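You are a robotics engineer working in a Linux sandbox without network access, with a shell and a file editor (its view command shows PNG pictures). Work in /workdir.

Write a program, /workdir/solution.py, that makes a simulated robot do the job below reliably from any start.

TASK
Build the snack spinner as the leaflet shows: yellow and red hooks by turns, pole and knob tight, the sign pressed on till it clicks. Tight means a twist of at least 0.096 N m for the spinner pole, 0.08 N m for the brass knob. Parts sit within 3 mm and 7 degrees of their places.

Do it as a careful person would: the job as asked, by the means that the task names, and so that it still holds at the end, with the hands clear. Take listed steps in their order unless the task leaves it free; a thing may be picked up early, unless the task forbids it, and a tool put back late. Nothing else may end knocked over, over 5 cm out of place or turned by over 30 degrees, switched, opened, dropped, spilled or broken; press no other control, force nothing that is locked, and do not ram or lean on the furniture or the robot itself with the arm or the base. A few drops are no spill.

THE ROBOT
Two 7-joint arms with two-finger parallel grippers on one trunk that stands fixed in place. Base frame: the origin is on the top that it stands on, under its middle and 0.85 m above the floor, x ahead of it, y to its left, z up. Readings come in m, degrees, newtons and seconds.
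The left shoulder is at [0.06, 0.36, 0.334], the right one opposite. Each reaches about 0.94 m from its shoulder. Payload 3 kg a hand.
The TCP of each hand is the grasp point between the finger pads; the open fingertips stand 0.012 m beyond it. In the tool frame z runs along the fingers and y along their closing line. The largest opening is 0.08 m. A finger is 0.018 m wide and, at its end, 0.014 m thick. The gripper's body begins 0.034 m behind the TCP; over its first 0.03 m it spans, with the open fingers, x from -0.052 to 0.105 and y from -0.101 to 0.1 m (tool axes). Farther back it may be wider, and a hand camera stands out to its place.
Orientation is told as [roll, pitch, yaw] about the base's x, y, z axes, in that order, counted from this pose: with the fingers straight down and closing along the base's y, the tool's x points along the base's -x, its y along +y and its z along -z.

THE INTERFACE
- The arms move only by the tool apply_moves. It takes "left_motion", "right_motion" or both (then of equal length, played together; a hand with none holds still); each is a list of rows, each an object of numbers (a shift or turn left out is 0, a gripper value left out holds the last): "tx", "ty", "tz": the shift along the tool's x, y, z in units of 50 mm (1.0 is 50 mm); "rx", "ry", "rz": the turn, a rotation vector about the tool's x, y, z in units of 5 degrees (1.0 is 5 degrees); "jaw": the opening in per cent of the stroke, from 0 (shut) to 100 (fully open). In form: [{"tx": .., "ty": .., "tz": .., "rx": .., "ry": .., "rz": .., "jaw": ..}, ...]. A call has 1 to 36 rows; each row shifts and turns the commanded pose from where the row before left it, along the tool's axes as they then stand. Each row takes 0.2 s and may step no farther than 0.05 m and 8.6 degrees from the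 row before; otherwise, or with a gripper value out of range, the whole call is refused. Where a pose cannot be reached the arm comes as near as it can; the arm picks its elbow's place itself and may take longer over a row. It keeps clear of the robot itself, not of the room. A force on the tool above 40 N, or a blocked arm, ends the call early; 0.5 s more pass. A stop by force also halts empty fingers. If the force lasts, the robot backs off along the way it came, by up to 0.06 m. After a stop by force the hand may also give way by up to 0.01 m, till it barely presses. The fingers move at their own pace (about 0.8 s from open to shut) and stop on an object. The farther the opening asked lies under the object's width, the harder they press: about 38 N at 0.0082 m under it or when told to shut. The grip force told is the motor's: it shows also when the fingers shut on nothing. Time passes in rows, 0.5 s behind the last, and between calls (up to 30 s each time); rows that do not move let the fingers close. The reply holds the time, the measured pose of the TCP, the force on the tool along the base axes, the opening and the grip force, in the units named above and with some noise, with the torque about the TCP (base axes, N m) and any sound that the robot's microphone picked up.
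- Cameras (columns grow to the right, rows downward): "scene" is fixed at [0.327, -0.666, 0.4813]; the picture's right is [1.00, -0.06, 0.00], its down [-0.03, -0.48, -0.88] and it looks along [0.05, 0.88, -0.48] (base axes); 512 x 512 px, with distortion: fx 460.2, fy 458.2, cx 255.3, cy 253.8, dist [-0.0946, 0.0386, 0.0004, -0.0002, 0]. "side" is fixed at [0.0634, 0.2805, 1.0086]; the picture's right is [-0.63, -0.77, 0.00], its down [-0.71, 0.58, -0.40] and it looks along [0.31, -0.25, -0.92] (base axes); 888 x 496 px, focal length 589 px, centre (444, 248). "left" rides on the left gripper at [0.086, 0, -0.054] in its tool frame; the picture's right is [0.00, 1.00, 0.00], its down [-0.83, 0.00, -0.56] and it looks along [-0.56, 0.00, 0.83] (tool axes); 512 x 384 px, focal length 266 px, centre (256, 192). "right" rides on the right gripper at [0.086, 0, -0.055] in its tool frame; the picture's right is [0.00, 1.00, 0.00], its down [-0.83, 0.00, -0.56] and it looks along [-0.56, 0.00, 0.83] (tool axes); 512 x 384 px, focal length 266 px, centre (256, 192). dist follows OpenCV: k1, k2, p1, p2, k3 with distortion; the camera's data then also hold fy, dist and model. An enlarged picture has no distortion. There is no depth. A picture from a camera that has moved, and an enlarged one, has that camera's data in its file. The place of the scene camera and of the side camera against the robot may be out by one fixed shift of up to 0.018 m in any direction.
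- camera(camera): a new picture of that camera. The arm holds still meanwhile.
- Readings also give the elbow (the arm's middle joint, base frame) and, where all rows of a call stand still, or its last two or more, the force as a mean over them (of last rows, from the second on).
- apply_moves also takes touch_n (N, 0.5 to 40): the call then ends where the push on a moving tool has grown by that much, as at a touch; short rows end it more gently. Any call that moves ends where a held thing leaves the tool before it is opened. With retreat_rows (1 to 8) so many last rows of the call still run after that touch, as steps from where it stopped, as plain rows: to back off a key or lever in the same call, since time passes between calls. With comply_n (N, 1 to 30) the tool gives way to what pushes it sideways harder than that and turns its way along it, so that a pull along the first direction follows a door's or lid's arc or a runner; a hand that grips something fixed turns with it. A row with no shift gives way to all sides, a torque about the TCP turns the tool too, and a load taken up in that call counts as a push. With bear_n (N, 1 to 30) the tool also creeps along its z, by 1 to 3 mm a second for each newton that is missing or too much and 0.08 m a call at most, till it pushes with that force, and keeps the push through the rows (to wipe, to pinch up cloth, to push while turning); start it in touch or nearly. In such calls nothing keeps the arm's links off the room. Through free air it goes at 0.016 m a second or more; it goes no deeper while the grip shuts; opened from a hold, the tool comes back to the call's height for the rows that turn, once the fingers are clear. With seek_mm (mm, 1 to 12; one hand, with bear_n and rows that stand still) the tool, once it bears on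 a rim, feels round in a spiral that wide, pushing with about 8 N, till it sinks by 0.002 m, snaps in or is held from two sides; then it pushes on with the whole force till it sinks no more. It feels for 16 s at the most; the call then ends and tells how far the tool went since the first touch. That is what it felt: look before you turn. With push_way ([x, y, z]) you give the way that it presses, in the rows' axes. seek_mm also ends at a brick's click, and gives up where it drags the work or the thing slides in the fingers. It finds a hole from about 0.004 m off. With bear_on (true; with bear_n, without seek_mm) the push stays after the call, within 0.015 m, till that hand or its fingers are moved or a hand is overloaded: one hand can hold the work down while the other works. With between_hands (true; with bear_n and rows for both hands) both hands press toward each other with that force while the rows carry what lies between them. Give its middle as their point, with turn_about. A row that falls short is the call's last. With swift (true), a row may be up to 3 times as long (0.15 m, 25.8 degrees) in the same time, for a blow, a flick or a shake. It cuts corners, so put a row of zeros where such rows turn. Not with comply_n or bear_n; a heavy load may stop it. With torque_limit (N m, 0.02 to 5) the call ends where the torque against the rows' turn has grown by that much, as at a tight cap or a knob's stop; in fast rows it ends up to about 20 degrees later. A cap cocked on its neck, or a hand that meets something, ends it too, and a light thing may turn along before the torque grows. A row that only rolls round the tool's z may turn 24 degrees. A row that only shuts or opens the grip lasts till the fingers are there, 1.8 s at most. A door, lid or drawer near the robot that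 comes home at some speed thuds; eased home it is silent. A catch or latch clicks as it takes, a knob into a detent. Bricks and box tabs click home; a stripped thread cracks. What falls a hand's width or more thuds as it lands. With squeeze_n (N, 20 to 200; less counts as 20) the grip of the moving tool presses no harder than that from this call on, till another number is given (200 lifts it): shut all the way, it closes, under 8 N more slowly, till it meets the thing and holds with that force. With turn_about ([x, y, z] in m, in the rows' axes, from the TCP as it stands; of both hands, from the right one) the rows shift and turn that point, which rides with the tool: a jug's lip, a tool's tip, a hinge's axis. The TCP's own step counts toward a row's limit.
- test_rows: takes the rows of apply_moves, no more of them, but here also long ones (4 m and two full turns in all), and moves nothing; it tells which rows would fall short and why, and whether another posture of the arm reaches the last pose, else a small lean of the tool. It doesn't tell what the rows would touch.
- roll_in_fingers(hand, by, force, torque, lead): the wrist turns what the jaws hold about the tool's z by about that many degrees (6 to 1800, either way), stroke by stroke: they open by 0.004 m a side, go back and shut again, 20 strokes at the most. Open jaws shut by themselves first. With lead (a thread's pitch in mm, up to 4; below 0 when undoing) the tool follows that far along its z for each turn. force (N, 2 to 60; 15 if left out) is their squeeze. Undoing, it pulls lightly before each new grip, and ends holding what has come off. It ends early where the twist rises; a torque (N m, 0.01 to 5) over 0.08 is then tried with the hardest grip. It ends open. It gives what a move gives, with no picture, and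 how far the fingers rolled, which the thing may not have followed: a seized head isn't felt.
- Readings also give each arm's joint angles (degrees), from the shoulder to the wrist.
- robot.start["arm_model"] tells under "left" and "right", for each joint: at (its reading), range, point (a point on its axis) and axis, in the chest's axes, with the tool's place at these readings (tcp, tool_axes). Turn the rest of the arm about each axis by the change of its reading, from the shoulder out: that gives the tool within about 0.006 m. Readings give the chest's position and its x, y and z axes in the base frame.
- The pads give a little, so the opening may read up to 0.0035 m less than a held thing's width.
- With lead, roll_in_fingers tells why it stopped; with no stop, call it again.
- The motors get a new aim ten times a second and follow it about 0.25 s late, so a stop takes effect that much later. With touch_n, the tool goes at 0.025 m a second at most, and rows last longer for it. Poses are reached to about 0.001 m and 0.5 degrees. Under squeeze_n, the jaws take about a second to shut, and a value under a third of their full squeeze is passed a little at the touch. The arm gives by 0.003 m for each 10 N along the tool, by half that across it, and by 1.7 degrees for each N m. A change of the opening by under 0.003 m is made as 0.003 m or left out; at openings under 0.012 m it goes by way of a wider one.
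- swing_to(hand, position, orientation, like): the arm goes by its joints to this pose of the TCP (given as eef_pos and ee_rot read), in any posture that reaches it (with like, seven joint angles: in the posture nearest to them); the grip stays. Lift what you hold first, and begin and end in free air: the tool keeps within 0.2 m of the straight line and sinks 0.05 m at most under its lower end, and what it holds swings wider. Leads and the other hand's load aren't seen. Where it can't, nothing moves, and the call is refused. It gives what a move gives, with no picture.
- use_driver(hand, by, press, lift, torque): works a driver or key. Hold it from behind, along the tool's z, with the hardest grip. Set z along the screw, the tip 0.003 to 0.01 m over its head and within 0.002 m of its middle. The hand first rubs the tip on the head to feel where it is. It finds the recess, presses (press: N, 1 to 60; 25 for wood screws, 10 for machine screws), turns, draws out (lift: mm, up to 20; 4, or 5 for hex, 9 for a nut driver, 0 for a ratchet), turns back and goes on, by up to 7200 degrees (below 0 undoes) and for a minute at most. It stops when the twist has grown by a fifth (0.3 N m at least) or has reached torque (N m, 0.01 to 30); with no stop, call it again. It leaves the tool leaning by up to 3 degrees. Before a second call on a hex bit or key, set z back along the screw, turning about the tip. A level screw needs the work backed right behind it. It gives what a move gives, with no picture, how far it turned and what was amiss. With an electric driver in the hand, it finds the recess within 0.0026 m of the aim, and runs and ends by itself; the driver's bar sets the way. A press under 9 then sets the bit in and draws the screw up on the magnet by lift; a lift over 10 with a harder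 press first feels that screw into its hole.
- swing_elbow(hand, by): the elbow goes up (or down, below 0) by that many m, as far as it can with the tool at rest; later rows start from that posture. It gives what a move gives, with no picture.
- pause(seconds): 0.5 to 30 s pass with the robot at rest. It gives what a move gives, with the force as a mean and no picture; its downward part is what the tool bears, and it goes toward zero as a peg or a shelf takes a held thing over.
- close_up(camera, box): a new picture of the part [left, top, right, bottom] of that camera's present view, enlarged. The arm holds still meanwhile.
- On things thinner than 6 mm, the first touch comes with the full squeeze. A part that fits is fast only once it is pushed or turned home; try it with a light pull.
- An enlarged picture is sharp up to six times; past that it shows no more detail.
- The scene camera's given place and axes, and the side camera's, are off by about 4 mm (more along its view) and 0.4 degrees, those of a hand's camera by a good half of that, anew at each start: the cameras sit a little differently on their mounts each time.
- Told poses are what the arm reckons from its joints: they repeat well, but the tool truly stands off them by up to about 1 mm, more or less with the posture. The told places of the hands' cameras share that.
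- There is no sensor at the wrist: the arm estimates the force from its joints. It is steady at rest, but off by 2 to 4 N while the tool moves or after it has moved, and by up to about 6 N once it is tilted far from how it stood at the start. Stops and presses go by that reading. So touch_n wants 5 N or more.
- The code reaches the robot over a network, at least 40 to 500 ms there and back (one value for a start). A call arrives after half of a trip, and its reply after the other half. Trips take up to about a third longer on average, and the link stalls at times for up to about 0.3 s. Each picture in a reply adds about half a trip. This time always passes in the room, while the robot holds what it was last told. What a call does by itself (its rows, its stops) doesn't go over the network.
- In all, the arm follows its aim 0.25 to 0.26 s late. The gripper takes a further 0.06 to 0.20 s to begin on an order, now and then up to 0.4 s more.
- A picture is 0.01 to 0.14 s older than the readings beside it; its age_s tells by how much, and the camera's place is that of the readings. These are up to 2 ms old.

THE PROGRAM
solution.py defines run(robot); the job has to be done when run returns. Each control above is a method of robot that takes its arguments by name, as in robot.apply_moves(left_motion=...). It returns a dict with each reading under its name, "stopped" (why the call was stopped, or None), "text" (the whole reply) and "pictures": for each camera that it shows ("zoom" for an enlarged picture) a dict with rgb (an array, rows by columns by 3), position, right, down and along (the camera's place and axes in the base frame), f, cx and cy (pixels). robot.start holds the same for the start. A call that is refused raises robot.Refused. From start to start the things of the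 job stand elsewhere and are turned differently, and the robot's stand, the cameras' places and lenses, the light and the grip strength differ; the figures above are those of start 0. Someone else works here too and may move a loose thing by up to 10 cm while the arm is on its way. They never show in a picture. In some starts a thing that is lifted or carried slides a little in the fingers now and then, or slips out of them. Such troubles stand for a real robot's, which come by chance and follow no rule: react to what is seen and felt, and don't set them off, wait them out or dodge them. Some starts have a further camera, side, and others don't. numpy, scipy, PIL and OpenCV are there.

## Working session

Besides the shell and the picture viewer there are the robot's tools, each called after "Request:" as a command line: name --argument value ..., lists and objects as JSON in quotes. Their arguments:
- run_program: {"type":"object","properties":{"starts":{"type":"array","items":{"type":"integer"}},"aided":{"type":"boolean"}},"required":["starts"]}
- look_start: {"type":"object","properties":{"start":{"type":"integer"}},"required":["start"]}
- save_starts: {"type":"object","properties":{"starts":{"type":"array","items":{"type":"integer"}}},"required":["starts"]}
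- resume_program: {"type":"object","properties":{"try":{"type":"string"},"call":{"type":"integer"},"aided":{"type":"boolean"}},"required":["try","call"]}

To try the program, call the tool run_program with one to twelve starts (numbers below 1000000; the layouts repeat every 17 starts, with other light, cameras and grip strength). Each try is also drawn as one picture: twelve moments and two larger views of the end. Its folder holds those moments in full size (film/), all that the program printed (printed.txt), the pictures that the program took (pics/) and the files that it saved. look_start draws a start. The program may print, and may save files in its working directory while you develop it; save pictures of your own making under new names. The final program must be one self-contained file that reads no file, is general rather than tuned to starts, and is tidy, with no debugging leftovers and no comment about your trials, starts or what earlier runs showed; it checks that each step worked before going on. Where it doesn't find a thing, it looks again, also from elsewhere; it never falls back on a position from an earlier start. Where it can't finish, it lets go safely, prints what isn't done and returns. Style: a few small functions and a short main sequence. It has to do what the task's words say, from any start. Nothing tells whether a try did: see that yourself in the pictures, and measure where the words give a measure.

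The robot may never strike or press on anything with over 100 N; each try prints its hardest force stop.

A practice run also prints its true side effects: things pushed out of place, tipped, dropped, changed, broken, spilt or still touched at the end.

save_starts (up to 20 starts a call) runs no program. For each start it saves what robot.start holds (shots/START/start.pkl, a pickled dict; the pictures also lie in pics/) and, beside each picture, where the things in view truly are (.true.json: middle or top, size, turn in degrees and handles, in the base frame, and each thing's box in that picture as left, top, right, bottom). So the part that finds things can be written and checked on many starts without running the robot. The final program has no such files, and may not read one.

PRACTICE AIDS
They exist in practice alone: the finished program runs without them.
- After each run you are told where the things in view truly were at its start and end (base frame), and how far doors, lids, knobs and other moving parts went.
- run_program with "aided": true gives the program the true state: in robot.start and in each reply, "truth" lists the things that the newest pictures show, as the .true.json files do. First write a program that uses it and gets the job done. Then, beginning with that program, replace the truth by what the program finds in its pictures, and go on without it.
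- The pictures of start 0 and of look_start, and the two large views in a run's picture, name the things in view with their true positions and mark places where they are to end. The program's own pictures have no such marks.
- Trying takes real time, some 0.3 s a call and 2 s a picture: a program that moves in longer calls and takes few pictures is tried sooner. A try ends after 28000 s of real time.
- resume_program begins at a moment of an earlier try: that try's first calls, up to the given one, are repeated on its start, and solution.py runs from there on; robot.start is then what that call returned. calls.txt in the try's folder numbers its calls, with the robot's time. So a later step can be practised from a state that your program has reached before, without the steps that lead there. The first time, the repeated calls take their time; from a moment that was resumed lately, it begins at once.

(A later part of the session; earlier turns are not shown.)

```bash
cd /workdir && ls && cat mk.sh && cat src/a_geom.py && cat src/b_arm.py
```

```text
base.py
cal.py
cell0.py
ck5.pkl
dims.py
e1.py
e10.py
e2.py
e3.py
e4.py
e5.py
e6a.py
e6b.py
e6c.py
e7.py
e8.py
e9.py
err.pkl
fing.py
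kin.py
last.sh
logs.py
mk.sh
mont.py
off.py
old
pics
res.py
runs
shots
solution.py
src
start0
surveys
sv.py
sv2.py
t.py
t2.py
tools_sum.py
top.py
cd /workdir; cat src/a_geom.py src/b_arm.py src/c_view.py src/d_parts.py src/d2_find.py src/e_job.py src/z_dbg.py "$@" > solution.py
import itertools
import re

import cv2
import numpy as np
from scipy.spatial.transform import Rotation

inv, norm = np.linalg.inv, np.linalg.norm
X, Y, Z = 0, 1, 2
MM = 0.001
RANDOM = np.random.default_rng(0)


class Trouble(Exception):
    """A step did not work out."""


# ---------------------------------------------------------------- poses and solids

def shift(x=0.0, y=0.0, z=0.0):
    T = np.eye(4)
    T[:3, 3] = x, y, z
    return T


def turn(axis, degrees):
    """A turn about a coordinate axis; an array of angles gives a stack of poses."""
    a = np.radians(degrees)
    i, j = (axis + 1) % 3, (axis + 2) % 3
    T = np.zeros(np.shape(a) + (4, 4)) + np.eye(4)
    T[..., i, i] = T[..., j, j] = np.cos(a)
    T[..., j, i], T[..., i, j] = np.sin(a), -np.sin(a)
    return T


def pose(position, rotvec=(0, 0, 0)):
    T = shift(*position)
    T[:3, :3] = Rotation.from_rotvec(rotvec).as_matrix()
    return T


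def rotvec_of(T):
    return Rotation.from_matrix(T[:3, :3]).as_rotvec()


def carry(T, points):
    """Points moved by a pose, or by each of a stack of poses."""
    return np.asarray(points) @ np.swapaxes(T[..., :3, :3], -1, -2) + T[..., None, :3, 3]


def unit(v):
    return v / (norm(v, axis=-1, keepdims=True) + 1e-12)


def heading(v):
    return np.degrees(np.arctan2(v[1], v[0]))


def angle_between(a, b):
    return np.degrees(np.arccos(np.clip(unit(a) @ unit(b), -1, 1)))


def box(xs, ys, zs, at=np.eye(4)):
    low, high = np.array([xs, ys, zs], float).T
    return at @ shift(*(low + high) / 2), (high - low) / 2, False


def bar(xs, ys, zs, at=np.eye(4)):
    """A box given in millimetres."""
    return box(*np.array([xs, ys, zs]) * MM, at)


def rod(radius, z0, z1, at=np.eye(4)):
    """A cylinder along z, given in millimetres."""
    return at @ shift(z=(z0 + z1) / 2 * MM), np.array([radius, radius, (z1 - z0) / 2]) * MM, True


def placed(T, solids):
    return [(T @ at, half, is_round) for at, half, is_round in solids]


def gaps_to(balls, solids):
    """The gap between a set of balls (x, y, z, radius) and each of the solids."""
    at, half, is_round = map(np.array, zip(*solids))
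    back = inv(at)[:, :3].astype(np.float32)
    centres = balls[..., :3].astype(np.float32)
    x, y, z = (abs(centres @ back[:, k, :3].T + back[:, k, 3]) for k in (X, Y, Z))
    sides = [p - h for p, h in zip((np.where(is_round, np.hypot(x, y), x), y, z), half.T.astype(np.float32))]
    sides[Y] = np.where(is_round, sides[X], sides[Y])
    x, y, z = (np.maximum(side, 0) for side in sides)
    outside = np.sqrt(x * x + y * y * ~is_round + z * z)
    return (outside + np.minimum(np.maximum.reduce(sides), 0) - balls[..., 3:]).min(-2)


DOWN = turn(Y, 180)  # the tool with its fingers straight down


# ---------------------------------------------------------------- the arms

UPPER_ARM, FOREARM, WRIST = np.array([[0.0825, 0, 0.316], [-0.0825, 0, 0.384], [-0.088, 0, 0.207]])
CAMERA = shift(0.086, 0, -0.0545) @ turn(Y, -34.15) @ turn(Z, 90)  # x right, y down, z ahead

# Balls (x, y, z, radius) that wrap each link, with some room to spare.
COLUMN_BALLS = [(0, 0, z, 0.094) for z in np.linspace(-0.33, -0.05, 8)] + [(0, 0.06, 0, 0.08), (0, -0.06, 0, 0.08)]
UPPER_BALLS = [(0, 0, 0.08, 0.08), (0, 0, 0.16, 0.075), (0.03, 0, 0.24, 0.075),
               (0.0825, 0.05, 0.316, 0.075), (0.0825, -0.05, 0.316, 0.075)]
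FORE_BALLS = [(-0.07, 0, 0.07, 0.075), (-0.0825, 0, 0.14, 0.075), (-0.0825, 0, 0.22, 0.085), (-0.0825, 0, 0.3, 0.085)]
WRIST_BALLS = [(0, 0.04, 0, 0.065), (0, -0.04, 0, 0.065), (-0.088, 0, -0.03, 0.06)]
HAND_BALLS = ([(0, y, z, 0.026) for y in np.linspace(-0.082, 0.082, 9) for z in (-0.055, -0.083)]
              + [(-0.039, 0, z, 0.022) for z in (-0.06, -0.08)] + [(0.09, 0, -0.071, 0.026), (0.055, 0, -0.085, 0.015)]
              + [(0, 0, z, 0.052) for z in (-0.14, -0.18, -0.22)] + [(0.05, 0.05, -0.125, 0.03), (0.05, -0.05, -0.125, 0.03)])

FINGER_EDGES = [((8.79, 8.79), (9.47, 9.47), (-5, 8)), ((-7, 7), (8.35, 8.35), (-5.6, -5.6)), ((8.79, 8.79), (14.35, 14.35), (-5, 8)),
                ((8.79, 8.79), (3, 7), (-5.6, -5.6)), ((-8.79, -8.79), (1.5, 6), (-5.6, -5.6))]  # in mm from the middle of a pad
PARKED = np.array([0, -60, 0, 125, 0, 85, -45.0])
LOW_THINGS = box((0, 1), (-1, 1), (0, 0.035))  # whatever may lie on the table


def finger_balls(opening):
    tips = [(x, s * (opening / 2 + y), 0.009, 0.003) for s in (-1, 1) for x in (-0.006, 0.006) for y in (0.003, 0.011)]
    return tips + [(0, s * (opening / 2 + y), z, r) for s in (-1, 1) for y, z, r in ((0.007, 0, 0.01), (0.016, -0.02, 0.014))]


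def hand_solids(opening):
    """The fingers and the palm, as far as they may hide things from a camera."""
    solids = [box((-0.021, 0.021), (-0.102, 0.102), (-0.1, -0.034))]
    for side in turn(Z, [0, 180]) @ shift(y=opening / 2):
        solids += [box((-0.0095, 0.0095), (0, 0.0145), (-0.007, 0.0125), side),
                   box((-0.011, 0.011), (0.006, 0.027), (-0.035, -0.006), side)]
    return solids


def balls_around(solids):
    """Balls strung along the longest side of each solid."""
    balls = []
    for at, half, _ in solids:
        long, radius = half.argmax(), np.sort(half)[1]
        reach = half[long] - radius
        for s in np.linspace(-reach, reach, int(2 * reach / 0.02) + 2):
            balls.append((*(at[:3, 3] + s * at[:3, long]), radius))
    return balls


def moved_balls(T, balls):
    balls = np.asarray(balls, float)
    centres = carry(T, balls[:, :3])
    return np.concatenate([centres, np.broadcast_to(balls[:, 3:], centres.shape[:-1] + (1,))], -1)


def ball_gap(a, b):
    """Least gap between two sets of balls, for each posture."""
    squares = (a[..., :, None, :3] ** 2).sum(-1) + (b[..., None, :, :3] ** 2).sum(-1) - 2 * a[..., :3] @ np.swapaxes(b[..., :3], -1, -2)
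    return (np.sqrt(abs(squares)) - a[..., :, None, 3] - b[..., None, :, 3]).min((-1, -2))


def crowding(gaps, wanted):
    """A cost for gaps that are narrower than wanted; it is prohibitive where there is no gap."""
    return (np.maximum(0, 1 - gaps / wanted) ** 2).sum(-1) + 99 * (gaps.min(-1) <= 0)


class Arm:
    """One arm: its readings, kinematics, path planning and camera."""

    def __init__(self, cell, name):
        model = cell.readings["arm_model"][name]
        self.cell, self.robot, self.name = cell, cell.robot, name
        self.base = shift(*np.add(model["point"][0], cell.readings["chest position"]))
        self.sign = np.sign(model["axis"][0][2])
        self.low, self.high = np.array(model["range"], float).T
        self.first_picture, self.camera_error = cell.readings["pictures"][name], np.eye(4)
        self.held, self.grip = None, None  # the part that the hand carries, and its pose in the tool frame

    def read(self, key):
        return np.array(self.cell.readings[f"{self.name}_{key}"], float)

    @property
    def joints(self):
        return self.read("joint angles")

    @property
    def tool(self):
        roll, pitch, yaw = self.read("ee_rot")
        return shift(*self.read("eef_pos")) @ turn(Z, yaw) @ turn(Y, pitch) @ turn(X, roll) @ DOWN

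    @property
    def push(self):
        """The upward force on the tool."""
        return self.read("ft_force")[Z]

    @property
    def load(self):
        return placed(self.grip, self.held.shape.solids) if self.held else []

    @property
    def other(self):
        return next(arm for arm in self.cell.arms if arm is not self)

    def links(self, q):
        """Poses of the upper arm, the forearm, the wrist and the tool."""
        a, b, c, d, e, f, g = np.moveaxis(q, -1, 0)
        upper = self.base @ turn(Z, self.sign * a) @ turn(Y, b) @ turn(Z, self.sign * c)
        fore = upper @ shift(*UPPER_ARM) @ turn(Y, d)
        wrist = fore @ shift(*FOREARM) @ turn(Z, self.sign * e) @ turn(Y, f)
        return upper, fore, wrist, wrist @ shift(*WRIST) @ turn(Z, self.sign * g)

    def postures(self, tool, step=8.0):
        """All postures that put the tool there, one for every few degrees of the last joint."""
        q7 = np.tile(np.arange(self.low[6], self.high[6], step), 2)
        wrist = inv(self.base) @ tool @ turn(Z, -self.sign * q7) @ shift(*-WRIST)
        span, a, b = wrist[:, :3, 3], norm(UPPER_ARM), norm(FOREARM)
        with np.errstate(invalid="ignore"):
            q4 = np.degrees(np.arccos(((span ** 2).sum(1) - a * a - b * b) / (2 * a * b))) + angle_between(UPPER_ARM, FOREARM)
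            in_fore = turn(Y, -q4)[:, :3, :3] @ UPPER_ARM + FOREARM
            in_wrist = np.einsum("nij,ni->nj", wrist[:, :3, :3], span)
            q5 = np.degrees(np.arcsin(-in_wrist[:, 1] / in_fore[:, 0]))
        q5[len(q5) // 2:] = 180 - q5[len(q5) // 2:]
        q6 = np.degrees(np.arctan2(in_fore[:, 0] * np.cos(np.radians(q5)), in_fore[:, 2]) - np.arctan2(in_wrist[:, 0], in_wrist[:, 2]))
        upper = wrist @ turn(Y, -q6) @ turn(Z, -q5) @ turn(Y, -q4)
        q1, q3 = np.degrees([np.arctan2(upper[:, 1, 2], upper[:, 0, 2]), np.arctan2(upper[:, 2, 1], -upper[:, 2, 0])])
        q2 = np.degrees(np.arccos(np.clip(upper[:, 2, 2], -1, 1)))
        q = np.c_[self.sign * q1, q2, self.sign * q3, q4, self.sign * q5, q6, q7]
        q = np.r_[q, q * [1, -1, 1, 1, 1, 1, 1] + [180, 0, 180, 0, 0, 0, 0]]
        middle = (self.low + self.high) / 2
        q = (q - middle + 180) % 360 - 180 + middle
        return q[self.slack(q) > 4]

    def slack(self, q):
        """Degrees left to the nearest joint limit."""
        return np.minimum(q - self.low, self.high - q).min(-1)

    def balls(self, q, fingers):
        upper, fore, wrist, tool = self.links(q)
        column = self.base @ turn(Z, self.sign * q[..., 0])
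        return [moved_balls(T, b) for T, b in ((column, COLUMN_BALLS), (upper, UPPER_BALLS), (fore, FORE_BALLS),
                                               (wrist, WRIST_BALLS), (tool, HAND_BALLS + fingers))]

    def fingers(self):
        """Balls that wrap the fingers and what they carry."""
        return finger_balls(self.read("width")) + balls_around(self.load)

    def clearance(self, q, fingers, solids, alone=False):
        """How far these postures keep from each solid, from the arm itself and from the other arm."""
        column, upper, fore, wrist, hand = self.balls(q, fingers)
        moving = np.concatenate([upper, fore, wrist, hand], -2)
        other = self.other.balls(self.other.joints, self.other.fingers())
        gaps = [ball_gap(hand, np.concatenate([column, upper], -2)) - 0.01, ball_gap(wrist, column) + 0.01,
                ball_gap(hand, fore[..., :3, :]) + 0.02, ball_gap(moving, other[0] if alone else np.concatenate(other)) - 0.01]
        return np.concatenate([gaps_to(moving, solids), np.stack(gaps, -1)], -1)

    def ease(self, q):
        """A cost that is low for an open posture with the elbow up."""
        elbow = self.links(q)[1][..., :3, 3]
        return (3 * (0.66 - elbow[..., 2]) + 0.6 * np.maximum(0, 1 - self.slack(q) / 20) + (q[..., 4] / 120) ** 2
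                + (q[..., 2] / 150) ** 2 + (q[..., 0] / 200) ** 2 + ((q[..., 6] - (self.low[6] + self.high[6]) / 2) / 300) ** 2)

    def choose(self, ways, costs=None, fingers=None, solids=None, alone=False, enough=3):
        """The ways that the arm can follow, best first, each as (cost, index, first posture).

        A way is a list of tool poses with short straight moves between them.
        """
        fingers, solids = fingers or self.fingers(), solids or self.cell.obstacles()
        costs = np.zeros(len(ways)) if costs is None else np.array(costs, float)
        hand_costs = np.zeros(len(ways))
        for i, way in enumerate(ways):
            steps = np.array([way[0]] + [T for a, b in itertools.pairwise(way) for T in list(between(a, b, 3))[1:]])
            hand_gaps = gaps_to(moved_balls(steps, HAND_BALLS), solids).min(0)
            finger_gaps = gaps_to(moved_balls(steps, fingers), solids).min(0)
            hand_costs[i] = crowding(hand_gaps - 0.003, 0.03) + crowding(finger_gaps, 0.008)
        costs, found = costs + hand_costs, []
        for i in np.argsort(costs, kind="stable"):
            if costs[i] > 50 or (len(found) >= enough and costs[i] + 1 > sorted(found)[enough - 1][0]):
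                break
            q = self.postures(ways[i][0])
            first = q = q[np.argsort(self.ease(q))[:14]]
            cost = np.zeros(len(q))
            for k, tool in enumerate(ways[i] if len(q) else ()):
                if k:
                    ahead = np.r_[self.postures(tool), [q[0] + 360]]
                    apart = abs(ahead[None] - q[:, None]).max(-1)
                    q, cost = ahead[apart.argmin(1)], cost + 99 * (apart.min(1) > 40)
                gaps = self.clearance(q, [], solids, alone)
                cost = np.maximum(cost, self.ease(q) + crowding(gaps, 0.03))
            cost += costs[i] + norm(first - self.joints, axis=1) / 600
            if len(cost) and cost.min() < 50:
                found.append((cost.min(), i, first[cost.argmin()]))
        return sorted(found, key=lambda f: f[0])

    def route(self, goal):
        """Postures that lead to the goal through free air: two random trees, joined and shortened."""
        fingers, solids = self.fingers(), self.cell.obstacles() + [LOW_THINGS]
        ends = np.array([self.joints, goal])
        end_gaps = self.clearance(ends, fingers, solids)

        def free(a, b):
            q = np.linspace(a, b, int(abs(b - a).max() / 2.5) + 2)
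            near_ends = end_gaps - 0.002 + 0.0004 * norm(q[:, None] - ends, axis=-1)[..., None]
            return (self.clearance(q, fingers, solids) > np.minimum(margin, near_ends.min(1))).all()

        trees, margin = [[[ends[0]]], [[goal]]], 0.025
        path = list(ends) if free(*ends) else None
        for k in range(1200):
            if path:
                break
            margin = max(0.01, 0.025 - k / 20000)
            mine, theirs = trees[k % 2], trees[1 - k % 2]
            aim = ends[0] + RANDOM.random() * (goal - ends[0]) + RANDOM.normal(0, 15 + k / 20, 7)
            aim = np.clip(aim, self.low + 6, self.high - 6)
            branch = min(mine, key=lambda b: norm(b[-1] - aim))
            aim = branch[-1] + (aim - branch[-1]) * min(1, RANDOM.uniform(10, 60) / norm(aim - branch[-1]))
            if free(branch[-1], aim):
                mine.append(branch + [aim])
                meet = min(theirs, key=lambda b: norm(b[-1] - aim))
                if free(aim, meet[-1]):
                    path = (mine[-1] + meet[::-1])[::-1 if k % 2 else 1]
        if not path:
            return None
        short = [0]
        while short[-1] < len(path) - 1:
            short.append(next(j for j in range(len(path) - 1, short[-1], -1) if j == short[-1] + 1 or free(path[short[-1]], path[j])))
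        return [q for a, b in itertools.pairwise(short)
                for q in np.linspace(path[a], path[b], int(abs(path[b] - path[a])[:6].max() / 50) + 2)[1:]]

    def call(self, control, **arguments):
        self.cell.readings.update(getattr(self.robot, control)(**arguments))
        self.cell.sounds += re.findall(r"heard: *(\w+)", self.cell.readings["text"])
        if self.held and self.read("width") < 0.003:
            lost, self.held = self.held, None
            raise Trouble(f"the {lost.name} slipped out of the fingers")
        return self.cell.readings["stopped"]

    def swing(self, goal):
        """Go to a posture through free air; tell whether the arm got there."""
        for _ in range(3):
            path = self.route(goal)
            if path is None:
                return False
            if all(self.hop(q) for q in path):
                return True
        return False

    def hop(self, q):
        """Go to a nearby posture by the joints or, where the robot declines that, by rows."""
        T = self.links(q)[3]
        angles = Rotation.from_matrix((T @ DOWN)[:3, :3]).as_euler("xyz", degrees=True)
        try:
            stopped = self.call("swing_to", hand=self.name, position=T[:3, 3].tolist(), orientation=angles.tolist(), like=q.tolist())
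        except self.robot.Refused as e:
            debug("refused", self.name, self.joints.round(), q.round())
            if abs(q - self.joints).max() > 25:
                return self.hop((q + self.joints) / 2) and self.hop(q)
            stopped = self.follow(self.links(np.linspace(self.joints, q, 17)[1:])[3])
            debug("  rows", self.joints.round(), (self.tool - T)[:3, 3] * 1000, stopped)
        if stopped:
            raise Trouble(f"the {self.name} arm was stopped on its way: {stopped}")
        return abs(self.joints - q).max() < 20 and norm((self.tool - T)[:3, 3]) < 0.01

    def go(self, ways, costs=None, **limits):
        """Swing to the start of the best of these ways and tell which it was."""
        for _, i, q in self.choose(ways, costs, **limits)[:4]:
            if self.swing(q):
                return i
        raise Trouble(f"the {self.name} arm finds no way to where it is needed")

    def rows(self, rows, **options):
        return self.call("apply_moves", **{f"{self.name}_motion": rows}, **options)

    def follow(self, poses, **options):
        """Go through these poses, a row for each; tell why the move stopped early, if it did."""
        steps = [inv(a) @ b for a, b in itertools.pairwise([self.tool, *poses])]
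        rows = [np.r_[T[:3, 3] / 0.05, np.degrees(rotvec_of(T)) / 5].tolist() for T in steps]
        return self.rows([dict(zip(("tx", "ty", "tz", "rx", "ry", "rz"), row)) for row in rows], **options)

    def move(self, tool, step=0.03, **options):
        """Go straight to a pose, by rows of at most that step."""
        change = inv(self.tool) @ tool
        count = min(36, int(max(norm(change[:3, 3]) / step, norm(rotvec_of(change)) / 0.12)) + 1)
        return self.follow(list(between(self.tool, tool, count))[1:], **options)

    def settle(self, tool):
        """Go to a pose in free air and take out what the arm falls short by."""
        for _ in range(4):
            error = inv(self.tool) @ tool
            if norm(error[:3, 3]) < 0.0004 and norm(rotvec_of(error)) < 0.005:
                break
            if self.move(tool):
                raise Trouble(f"the {self.name} hand was stopped: {self.cell.readings['stopped']}")

    def feel(self, tool, force=6):
        """Go slowly to a pose, but stop at a touch; tell how far the tool is short of it."""
        for _ in range(4):
            before = self.tool
            if not self.move(tool, 0.003, touch_n=force) or norm((self.tool - before)[:3, 3]) < 0.0015:
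                break
        return norm((tool - self.tool)[:3, 3])

    def roll(self, degrees, lead=0.0):
        """Turn about the tool's z, following a thread of that lead."""
        count = int(abs(degrees) / 15) + 1
        if self.rows([{"rz": degrees / count / 5, "tz": degrees / count / 360 * lead / 0.05}] * count):
            raise Trouble(f"the {self.name} hand was stopped: {self.cell.readings['stopped']}")

    def view_from(self, tool):
        """What the hand's camera would take in with the tool at that pose."""
        screens = placed(tool, hand_solids(self.read("width")) + self.load)
        return View(self.first_picture, tool @ CAMERA @ self.camera_error, screens)

    def picture(self, point=None, radius=None, with_load=True):
        """A picture from the hand's camera; with a point, enlarged so that it just shows that radius round it."""
        if point is None:
            reply = self.robot.camera(camera=self.name)
        else:
            whole = self.view_from(self.tool)
            half = whole.size / 2 * np.clip(whole.f * radius / carry(inv(whole.eye), [point])[0, Z] / (whole.size[1] / 2), 1 / 6, 1)
            corner = np.clip(whole.project(point) - half, 0, whole.size - 2 * half).astype(int)
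            reply = self.robot.close_up(camera=self.name, box=[int(v) for v in (*corner, *(corner + 2 * half))])
        picture = next(iter(reply["pictures"].values()))
        screens = [s for arm in self.cell.arms for s in placed(arm.tool, hand_solids(arm.read("width")) + arm.load * with_load)]
        return View(picture, told_eye(picture) @ self.camera_error, screens)

    def calibrate(self):
        """Find how the camera sits on its mount, from the edges of the open fingers."""
        edges = Shape([], [bar(xs, np.sort(side * np.add(ys, 40)), zs) for xs, ys, zs in FINGER_EDGES for side in (-1, 1)])
        self.camera_error, tool = np.eye(4), self.tool
        views = [self.picture(point, 0.018) for point in carry(tool, [(0.005, 0.047, 0), (0.005, -0.047, 0)])]
        for view in views:
            view.screens = []
        poses = tool @ CAMERA @ grid((0.007, 0.007, 0.01), (0.001, 0.001, 0.002)) @ inv(CAMERA)
        starts = likeliest(poses, support(edges, tool, views, poses, 4), 6, [edges.low, edges.high], 0.001)
        T, quality = max((fit(edges, T, views, (0.004, 0.004, 0.004, 0.2, 0.2, 0.2), prior=tool) for T in starts), key=lambda found: found[1])
        self.camera_error = inv(views[0].eye) @ tool @ inv(T) @ views[0].eye
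        debug("cal", self.name, quality, self.camera_error[:3, 3] * 1000, np.degrees(rotvec_of(self.camera_error)))
        return quality > 0.5

    def park(self):
        if abs(self.joints - PARKED).max() > 10:
            self.swing(PARKED)

    def jaws(self, opening, squeeze=200):
        self.rows([{"jaw": float(np.clip(opening / 0.08 * 100, 0, 100))}], squeeze_n=squeeze)
        return float(self.read("width"))


def between(a, b, count):
    """Evenly spaced poses from a to b, both included."""
    change = inv(a) @ b
    return (a @ pose(change[:3, 3] * s, rotvec_of(change) * s) for s in np.linspace(0, 1, count + 1))
```

```bash
cd /workdir && cat src/c_view.py && cat src/d_parts.py
```

```text
# ---------------------------------------------------------------- pictures

def told_eye(picture):
    eye = shift(*picture["position"])
    eye[:3, :3] = Rotation.from_matrix(np.transpose([picture[k] for k in ("right", "down", "along")])).as_matrix()
    return eye


class View:
    """A picture with the camera that took it."""

    def __init__(self, picture, eye, screens):
        self.picture, self.rgb = picture, picture["rgb"]
        self.eye, self.screens, self.blurred = eye, screens, {}
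        self.f, self.centre = picture["f"], np.array([picture["cx"], picture["cy"]]) - 0.5
        self.size = np.array(self.rgb.shape[1::-1])

    def project(self, points):
        p = (points - self.eye[:3, 3]) @ self.eye[:3, :3]
        return self.centre + self.f * p[..., :2] / np.maximum(p[..., 2:], 1e-4)

    def trace(self, T, edges):
        """Where the edges of a part at that pose lie in the picture, and their normals there."""
        pixels = self.project(carry(T, edges[:, :3]))
        along = unit(self.project(carry(T, edges[:, :3] + 1e-4 * edges[:, 3:])) - pixels)
        return pixels, along[..., ::-1] * [1, -1]

    def rays(self, pixels):
        flat = (np.asarray(pixels, float) - self.centre) / self.f
        return unit(np.concatenate([flat, np.ones(flat.shape[:-1] + (1,))], -1)) @ self.eye[:3, :3].T

    def at_height(self, pixels, z):
        rays = self.rays(pixels)
        return self.eye[:3, 3] + rays * (z - self.eye[2, 3]) / np.minimum(rays[..., 2:], -1e-3)

    def sample(self, pixels, blur):
        if blur not in self.blurred:
            self.blurred[blur] = cv2.GaussianBlur(np.sqrt(self.rgb.astype(np.float32) + 8) * 16, (0, 0), blur)
        pixels = pixels.astype(np.float32)
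        return cv2.remap(self.blurred[blur], pixels[..., 0], pixels[..., 1], cv2.INTER_LINEAR, borderMode=cv2.BORDER_REPLICATE)

    def coloured(self, hues, saturation=0.3):
        """The pixels with a hue in that range, once the colour cast is taken out."""
        rgb = cv2.GaussianBlur(self.rgb.astype(np.float32), (0, 0), 1) + 4
        hsv = cv2.cvtColor(rgb / np.median(rgb / rgb.mean(-1, keepdims=True), (0, 1)), cv2.COLOR_RGB2HSV)
        return ((hsv[..., 0] - hues[0]) % 360 < hues[1] - hues[0]) & (hsv[..., 1] > saturation)

    def shows(self, points, border=4):
        pixels = self.project(points)
        return ((pixels > border) & (pixels < self.size - border)).all(-1)


def passage(points, eye, solid, growth):
    """Where the ways from the points to the eye enter and leave a solid, as shares of their length."""
    at, half, is_round = solid
    half = half + growth
    p = (points - at[:3, 3]) @ at[:3, :3]
    d = (eye - points) @ at[:3, :3] + 1e-12
    low, high = np.sort([(-half - p) / d, (half - p) / d], 0)
    enter, leave = np.maximum(low.max(1), 0), np.minimum(high.min(1), 1)
    if is_round:
        a, b = (d[:, :2] ** 2).sum(1), (p[:, :2] * d[:, :2]).sum(1)
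        root = np.sqrt(np.maximum(b * b - a * ((p[:, :2] ** 2).sum(1) - half[0] ** 2), 0))
        enter, leave = np.maximum(enter, (-b - root) / a), np.minimum(leave, (-b + root) / a)
    return enter, leave


def hidden(points, eye, solids):
    """Which points lie behind one of the solids, seen from the eye."""
    return np.any([np.less(*passage(points, eye, solid, -0.0001)) for solid in solids] + [np.zeros(len(points), bool)], 0)


def line(a, b, spacing):
    """Points along a straight edge, each followed by the edge's direction."""
    a, b = np.array(a, float), np.array(b, float)
    count = int(norm(b - a) / spacing)
    return np.c_[a + np.outer((np.arange(count) + 0.5) / max(count, 1), b - a), np.tile(unit(b - a), (count, 1))]


def edges_of(solid, eye, spacing):
    """The rims, corners and outline of a solid."""
    at, half, is_round = solid
    if is_round:
        radius, _, height = half
        a = np.linspace(0, 2 * np.pi, int(2 * np.pi * radius / spacing) + 6, endpoint=False)
        edges = [np.c_[radius * np.cos(a), radius * np.sin(a), z + 0 * a, -np.sin(a), np.cos(a), 0 * a] for z in {-height, height}]
        x, y, _ = carry(inv(at), [eye])[0]
        for side in (-1, 1) if np.hypot(x, y) > radius else ():
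            b = np.arctan2(y, x) + side * np.arccos(radius / np.hypot(x, y))
            edges.append(line(*[(radius * np.cos(b), radius * np.sin(b), z) for z in (-height, height)], spacing))
    else:
        corners = sorted(set(itertools.product(*zip(-half, half))))
        edges = [line(a, b, spacing) for a, b in itertools.combinations(corners, 2) if np.count_nonzero(np.subtract(a, b)) == 1]
    edges = np.concatenate(edges)
    return np.c_[carry(at, edges[:, :3]), edges[:, 3:] @ at[:3, :3].T]


class Shape:
    """A part: its solids, and the holes in them."""

    def __init__(self, solids, holes=()):
        self.solids, self.holes = list(solids), list(holes)
        corners = np.concatenate([carry(at, [half, -half]) for at, half, _ in self.solids or self.holes])
        self.low, self.high = corners.min(0), corners.max(0)
        self.middle, self.radius = (self.low + self.high) / 2, (self.high - self.low).max() / 2

    def extent(self, T):
        """The middle of the part at that pose, and a radius that takes it in with room to spare."""
        return carry(T, [self.middle])[0], self.radius + 0.012

    def moved(self, T):
        return Shape(placed(T, self.solids), placed(T, self.holes))

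    def exposed(self, T, view, screens):
        """The share of the part that lies in the view and behind none of the screens."""
        points = carry(T, np.concatenate([edges_of(solid, np.zeros(3), self.radius / 10)[:, :3] for solid in self.solids]))
        return np.mean(view.shows(points) & ~hidden(points, view.eye[:3, 3], view.screens + screens))

    def outline(self, T, view, screens=()):
        """Points on the edges that the view shows, each followed by its edge's direction, in the part's frame."""
        eye = carry(inv(T), [view.eye[:3, 3]])[0]
        spacing = max(0.0003, 5 * norm(eye - self.middle) / view.f)
        edges = [edges_of(solid, eye, spacing) for solid in self.solids]
        exits = [edge[:, :3] for edge in edges]
        for hole in self.holes:
            edges.append(edges_of(hole, eye, spacing))
            inside = edges[-1][:, :3]
            exits.append(inside + passage(inside, eye, hole, 0.00001)[1][:, None] * (eye - inside))
        edges, exits = np.concatenate(edges), np.concatenate(exits)
        covered = hidden(exits, eye, self.solids + placed(inv(T), view.screens + list(screens)))
        return edges[view.shows(carry(T, edges[:, :3])) & ~covered]


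def rarity(normals):
    """Weights under which the short ends of a long part count as much as its sides."""
    return np.minimum(1, 25 / ((normals @ normals.T) ** 16).sum(1))


def find_edges(view, pixels, normals, reach):
    """For each pixel the offset along its normal to the likeliest edge, and how clear that edge is (0 to 1)."""
    steps = np.arange(-reach - 2, reach + 3) * 1.0
    along = normals[:, ::-1] * [1, -1]
    spots = pixels[:, None] + steps[:, None] * normals[:, None]
    profiles = [view.sample(spots + s * along[:, None], 0.9 if reach < 8 else 1.4) for s in (-2, 0, 2)]
    slope = norm(sum(profile[:, 2:] - profile[:, :-2] for profile in profiles), axis=-1) / 6
    askew = norm(profiles[2] - profiles[0], axis=-1)[:, 2:-2] / 4
    left, middle, right = slope[:, :-2], slope[:, 1:-1], slope[:, 2:]
    clear = middle ** 2 / (middle ** 2 + (1.5 * askew) ** 2 + 2.5 ** 2) * (middle >= left) * (middle >= right)
    best = (clear * middle ** 0.25 * np.exp(-(steps[2:-2] / reach) ** 2)).argmax(1)
    pick = np.arange(len(best)), best
    offset = steps[2:-2][best] + 0.5 * (left - right)[pick] / np.minimum((left - 2 * middle + right)[pick], -1e-6)
    return offset, clear[pick]


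def fit(shape, T, views, play, screens=(), prior=None):
    """Refine a part's pose until its edges lie on those in the views.

    play holds how far the part may be from its prior pose: along (m) and about (degrees) its own x, y and z.
    The result is the pose and the share of the edges that were found there.
    """
    prior = T if prior is None else prior
    weight = 1 / np.maximum(np.r_[play[:3], np.radians(play[3:])], 1e-7) ** 2
    quality = 0.0
    for reach in (8, 5, 3, 2, 2):
        slopes, gaps, clears, shares = [], [], [], []
        for view in views:
            edges = shape.outline(T, view, screens)
            if len(edges) == 0:
                continue
            pixels, normals = view.trace(T, edges)
            offset, clear = find_edges(view, pixels, normals, reach)
            nudged = view.project(carry(T @ NUDGES, edges[:, :3]))
            slopes.append(((nudged - pixels) * normals).sum(-1).T / 1e-6)
            gaps.append(offset)
            clears.append(clear)
            shares.append(rarity(normals))
        if sum(map(len, gaps)) < 15:
            return T, 0.0
        slopes, gaps, clears, shares = map(np.concatenate, (slopes, gaps, clears, shares))
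        away = inv(prior) @ T
        away, step = np.r_[away[:3, 3], rotvec_of(away)], np.zeros(6)
        for scale in reach * np.array([1, 0.6, 0.4, 0.3]):
            trust = 0.3 * shares * clears / (1 + ((gaps - slopes @ step) / scale) ** 2) ** 2
            step = np.linalg.solve(slopes.T * trust @ slopes + np.diag(weight), slopes.T * trust @ gaps - weight * away)
        T = T @ pose(step[:3], step[3:])
        quality = (clears * np.exp(-(gaps - slopes @ step) ** 2 / 3)) @ shares / (shares.sum() + 10)
    return T, quality


NUDGES = np.array([pose(v[:3], v[3:]) for v in np.eye(6) * 1e-6])


def grid(reach, step):
    """Shifts up to that far along x, y and z."""
    axes = [np.arange(-round(r / s), round(r / s) + 1) * s for r, s in np.broadcast(reach, step)]
    return np.array([shift(*p) for p in itertools.product(*axes)])


def support(shape, T, views, poses, blur, screens=()):
    """For each of the poses, all near T, how much contrast there is along the part's edges."""
    score = np.zeros(len(poses))
    for view in views:
        edges = shape.outline(T, view, screens)
        if len(edges):
            shares = np.cumsum(rarity(view.trace(T, edges)[1]))
            pixels, normals = view.trace(poses, edges[np.unique(np.searchsorted(shares, np.linspace(0, shares[-1], 80)))])
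            across, along = (norm(view.sample(pixels + blur * way, blur) - view.sample(pixels - blur * way, blur), axis=-1)
                             for way in (normals, normals[..., ::-1] * [1, -1]))
            score += (across ** 2 / (across ** 2 + (2 * along) ** 2 + 10 ** 2)).sum(1) / (pixels.shape[1] + 5)
    return score


def likeliest(poses, scores, count, marks, apart):
    """The best few of the poses, such that some of the marks lie that far apart between any two."""
    poses, best = poses[np.argsort(-scores)[:3000]], []
    while len(poses) and len(best) < count:
        best.append(poses[0])
        poses = poses[norm(carry(poses, marks) - carry(poses[0], marks), axis=-1).max(1) > apart]
    return best


def fits(shape, guesses, views, moves, play, screens=()):
    """Fit the part from the first guess and from the likeliest of the poses that moves() gives round each guess."""
    poses = [moves(T) for T in guesses]
    scores = [support(shape, T, views, near, 4, screens) for T, near in zip(guesses, poses)]
    pixel = norm(views[0].eye[:3, 3] - carry(guesses[0], [shape.middle])) / views[0].f
    starts = likeliest(np.concatenate(poses), np.concatenate(scores), 6, [shape.low, shape.high], 12 * pixel)
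    return [fit(shape, T, views, play, screens) for T in guesses[:1] + starts]


def best_fit(shape, guess, views, poses, play, screens=()):
    """The pose near the guess that fits best, and its quality."""
    def merit(found):
        away = inv(guess) @ found[0]
        return found[1] - 0.03 * np.log1p((np.r_[away[:3, 3], np.degrees(rotvec_of(away))] / play) ** 2).sum()

    return max(fits(shape, [guess], views, lambda _: poses, play, screens), key=merit)


# ---------------------------------------------------------------- the parts

FOOT = Shape([rod(84.8, 0, 8.5), rod(4, 22, 33.8), rod(3, 33.8, 36)])
POLE = Shape([rod(12.6, 0, 22.5), rod(8, 22.5, 145), rod(13.9, 145, 150), rod(5, 150, 182), rod(3, 182, 191.5)])
RING = Shape([rod(13, 0.6, 7.4), rod(12.4, 0, 8)], [rod(5.5, 0, 8)])
HUB = Shape([rod(29, 0, 22)], [rod(5.45, 0, 22)] + [bar((15, 23), (-4, 4), (22, 22), turn(Z, a)) for a in range(0, 360, 60)])
KNOB = Shape([rod(12.9, 0, 29.2), rod(3.2, 29.2, 40.7)], [rod(3, 0, 0), rod(12.95, 13.8, 13.8)])
HOOK = Shape([bar((-3.7, 46), (-3.9, 3.9), (0, 15.8)), bar((-3.8, 3.8), (-3.8, 3.8), (-12.6, 0)), bar((-2.6, 2.6), (-2.6, 2.6), (-15, -14.5)),
              rod(1.5, 46, 94, shift(z=0.008) @ turn(Y, 90)), rod(1.5, 0, 14.1, shift(0.094, 0, 0.008) @ turn(Y, 45))])
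SIGN = Shape([bar((-44, 44), (-2.4, 2.4), (14.5, 64)), rod(7.2, 0, 14.5)])
PEGS = [(30, -45), (90, 0), (0, 25), (-80, 35), (-80, -35)]
PART_BOARD = Shape([bar((-125, 125), (-75, 75), (0, 10))] + [rod(3.5, 10, 21, shift(x * MM, y * MM)) for x, y in PEGS])
HOOK_BOARD = Shape([bar((-30, 140), (-125, 125), (-21, 0))])
LEAFLET = Shape([bar((0, 0), (-210, 210), (0, 297), turn(Y, 28))])

RED, YELLOW, GREEN, TEAL = (-12, 12), (30, 55), (120, 155), (160, 195)
ALL_ROUND = np.arange(0, 360, 15)


def lying(level, yaws=(0,), tilt=0, axis=Y):
    """Ways to lie on the table: tilted about an axis, turned by the yaws, with the main solid's middle that many mm up."""
    return [shift(z=level * MM) @ turn(Z, yaw) @ turn(axis, tilt) for yaw in yaws]


def grips(height, tilts, x=0.0):
    """Tool poses from above with the fingertips that many mm over the part's base, each with its cost."""
    return [(shift(x * MM, 0, height * MM + 0.008 * np.cos(a) + 0.009 * abs(np.sin(a))) @ DOWN @ turn(Y, tilt) @ shift(z=-0.004), abs(tilt) / 40)
            for tilt, a in zip(tilts, np.radians(tilts))]


class Part:
    """A thing on the table. Its frame has z up as it sits on the spinner, and its origin at its base."""

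    def __init__(self, name, shape, rests, hues=None, width=0.0, holds=(), spins=(0,), depth=0.0):
        self.name, self.shape, self.hues = name, shape, hues
        self.mark = shape.solids[0][0][:3, 3]  # the middle of its main solid
        self.rests = [T @ shift(*-self.mark) for T in rests]  # the ways it may lie
        self.width, self.holds = width * MM, holds  # where the fingers take it
        self.spins = turn(Z, spins)  # the turns that leave it the same to the fingers
        self.depth = depth * MM  # how far it goes down from its first touch to its seat
        tilt = np.degrees(0.003 / shape.radius)
        self.play = np.array([0.005, 0.005, 0.005, tilt, tilt, tilt] if holds else [0.005, 0.005, 0.0005, 0.02, 0.02, tilt])
        self.base, self.place = None, None  # what it sits on, if it moves with that, and its pose there

    @property
    def pose(self):
        if self.base is None:
            return self.place
        return None if self.base.pose is None else self.base.pose @ self.place

    @pose.setter
    def pose(self, T):
        self.place = T if self.base is None else inv(self.base.pose) @ T

    @property
    def solids(self):
        return [] if self.pose is None else placed(self.pose, self.shape.solids)
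```

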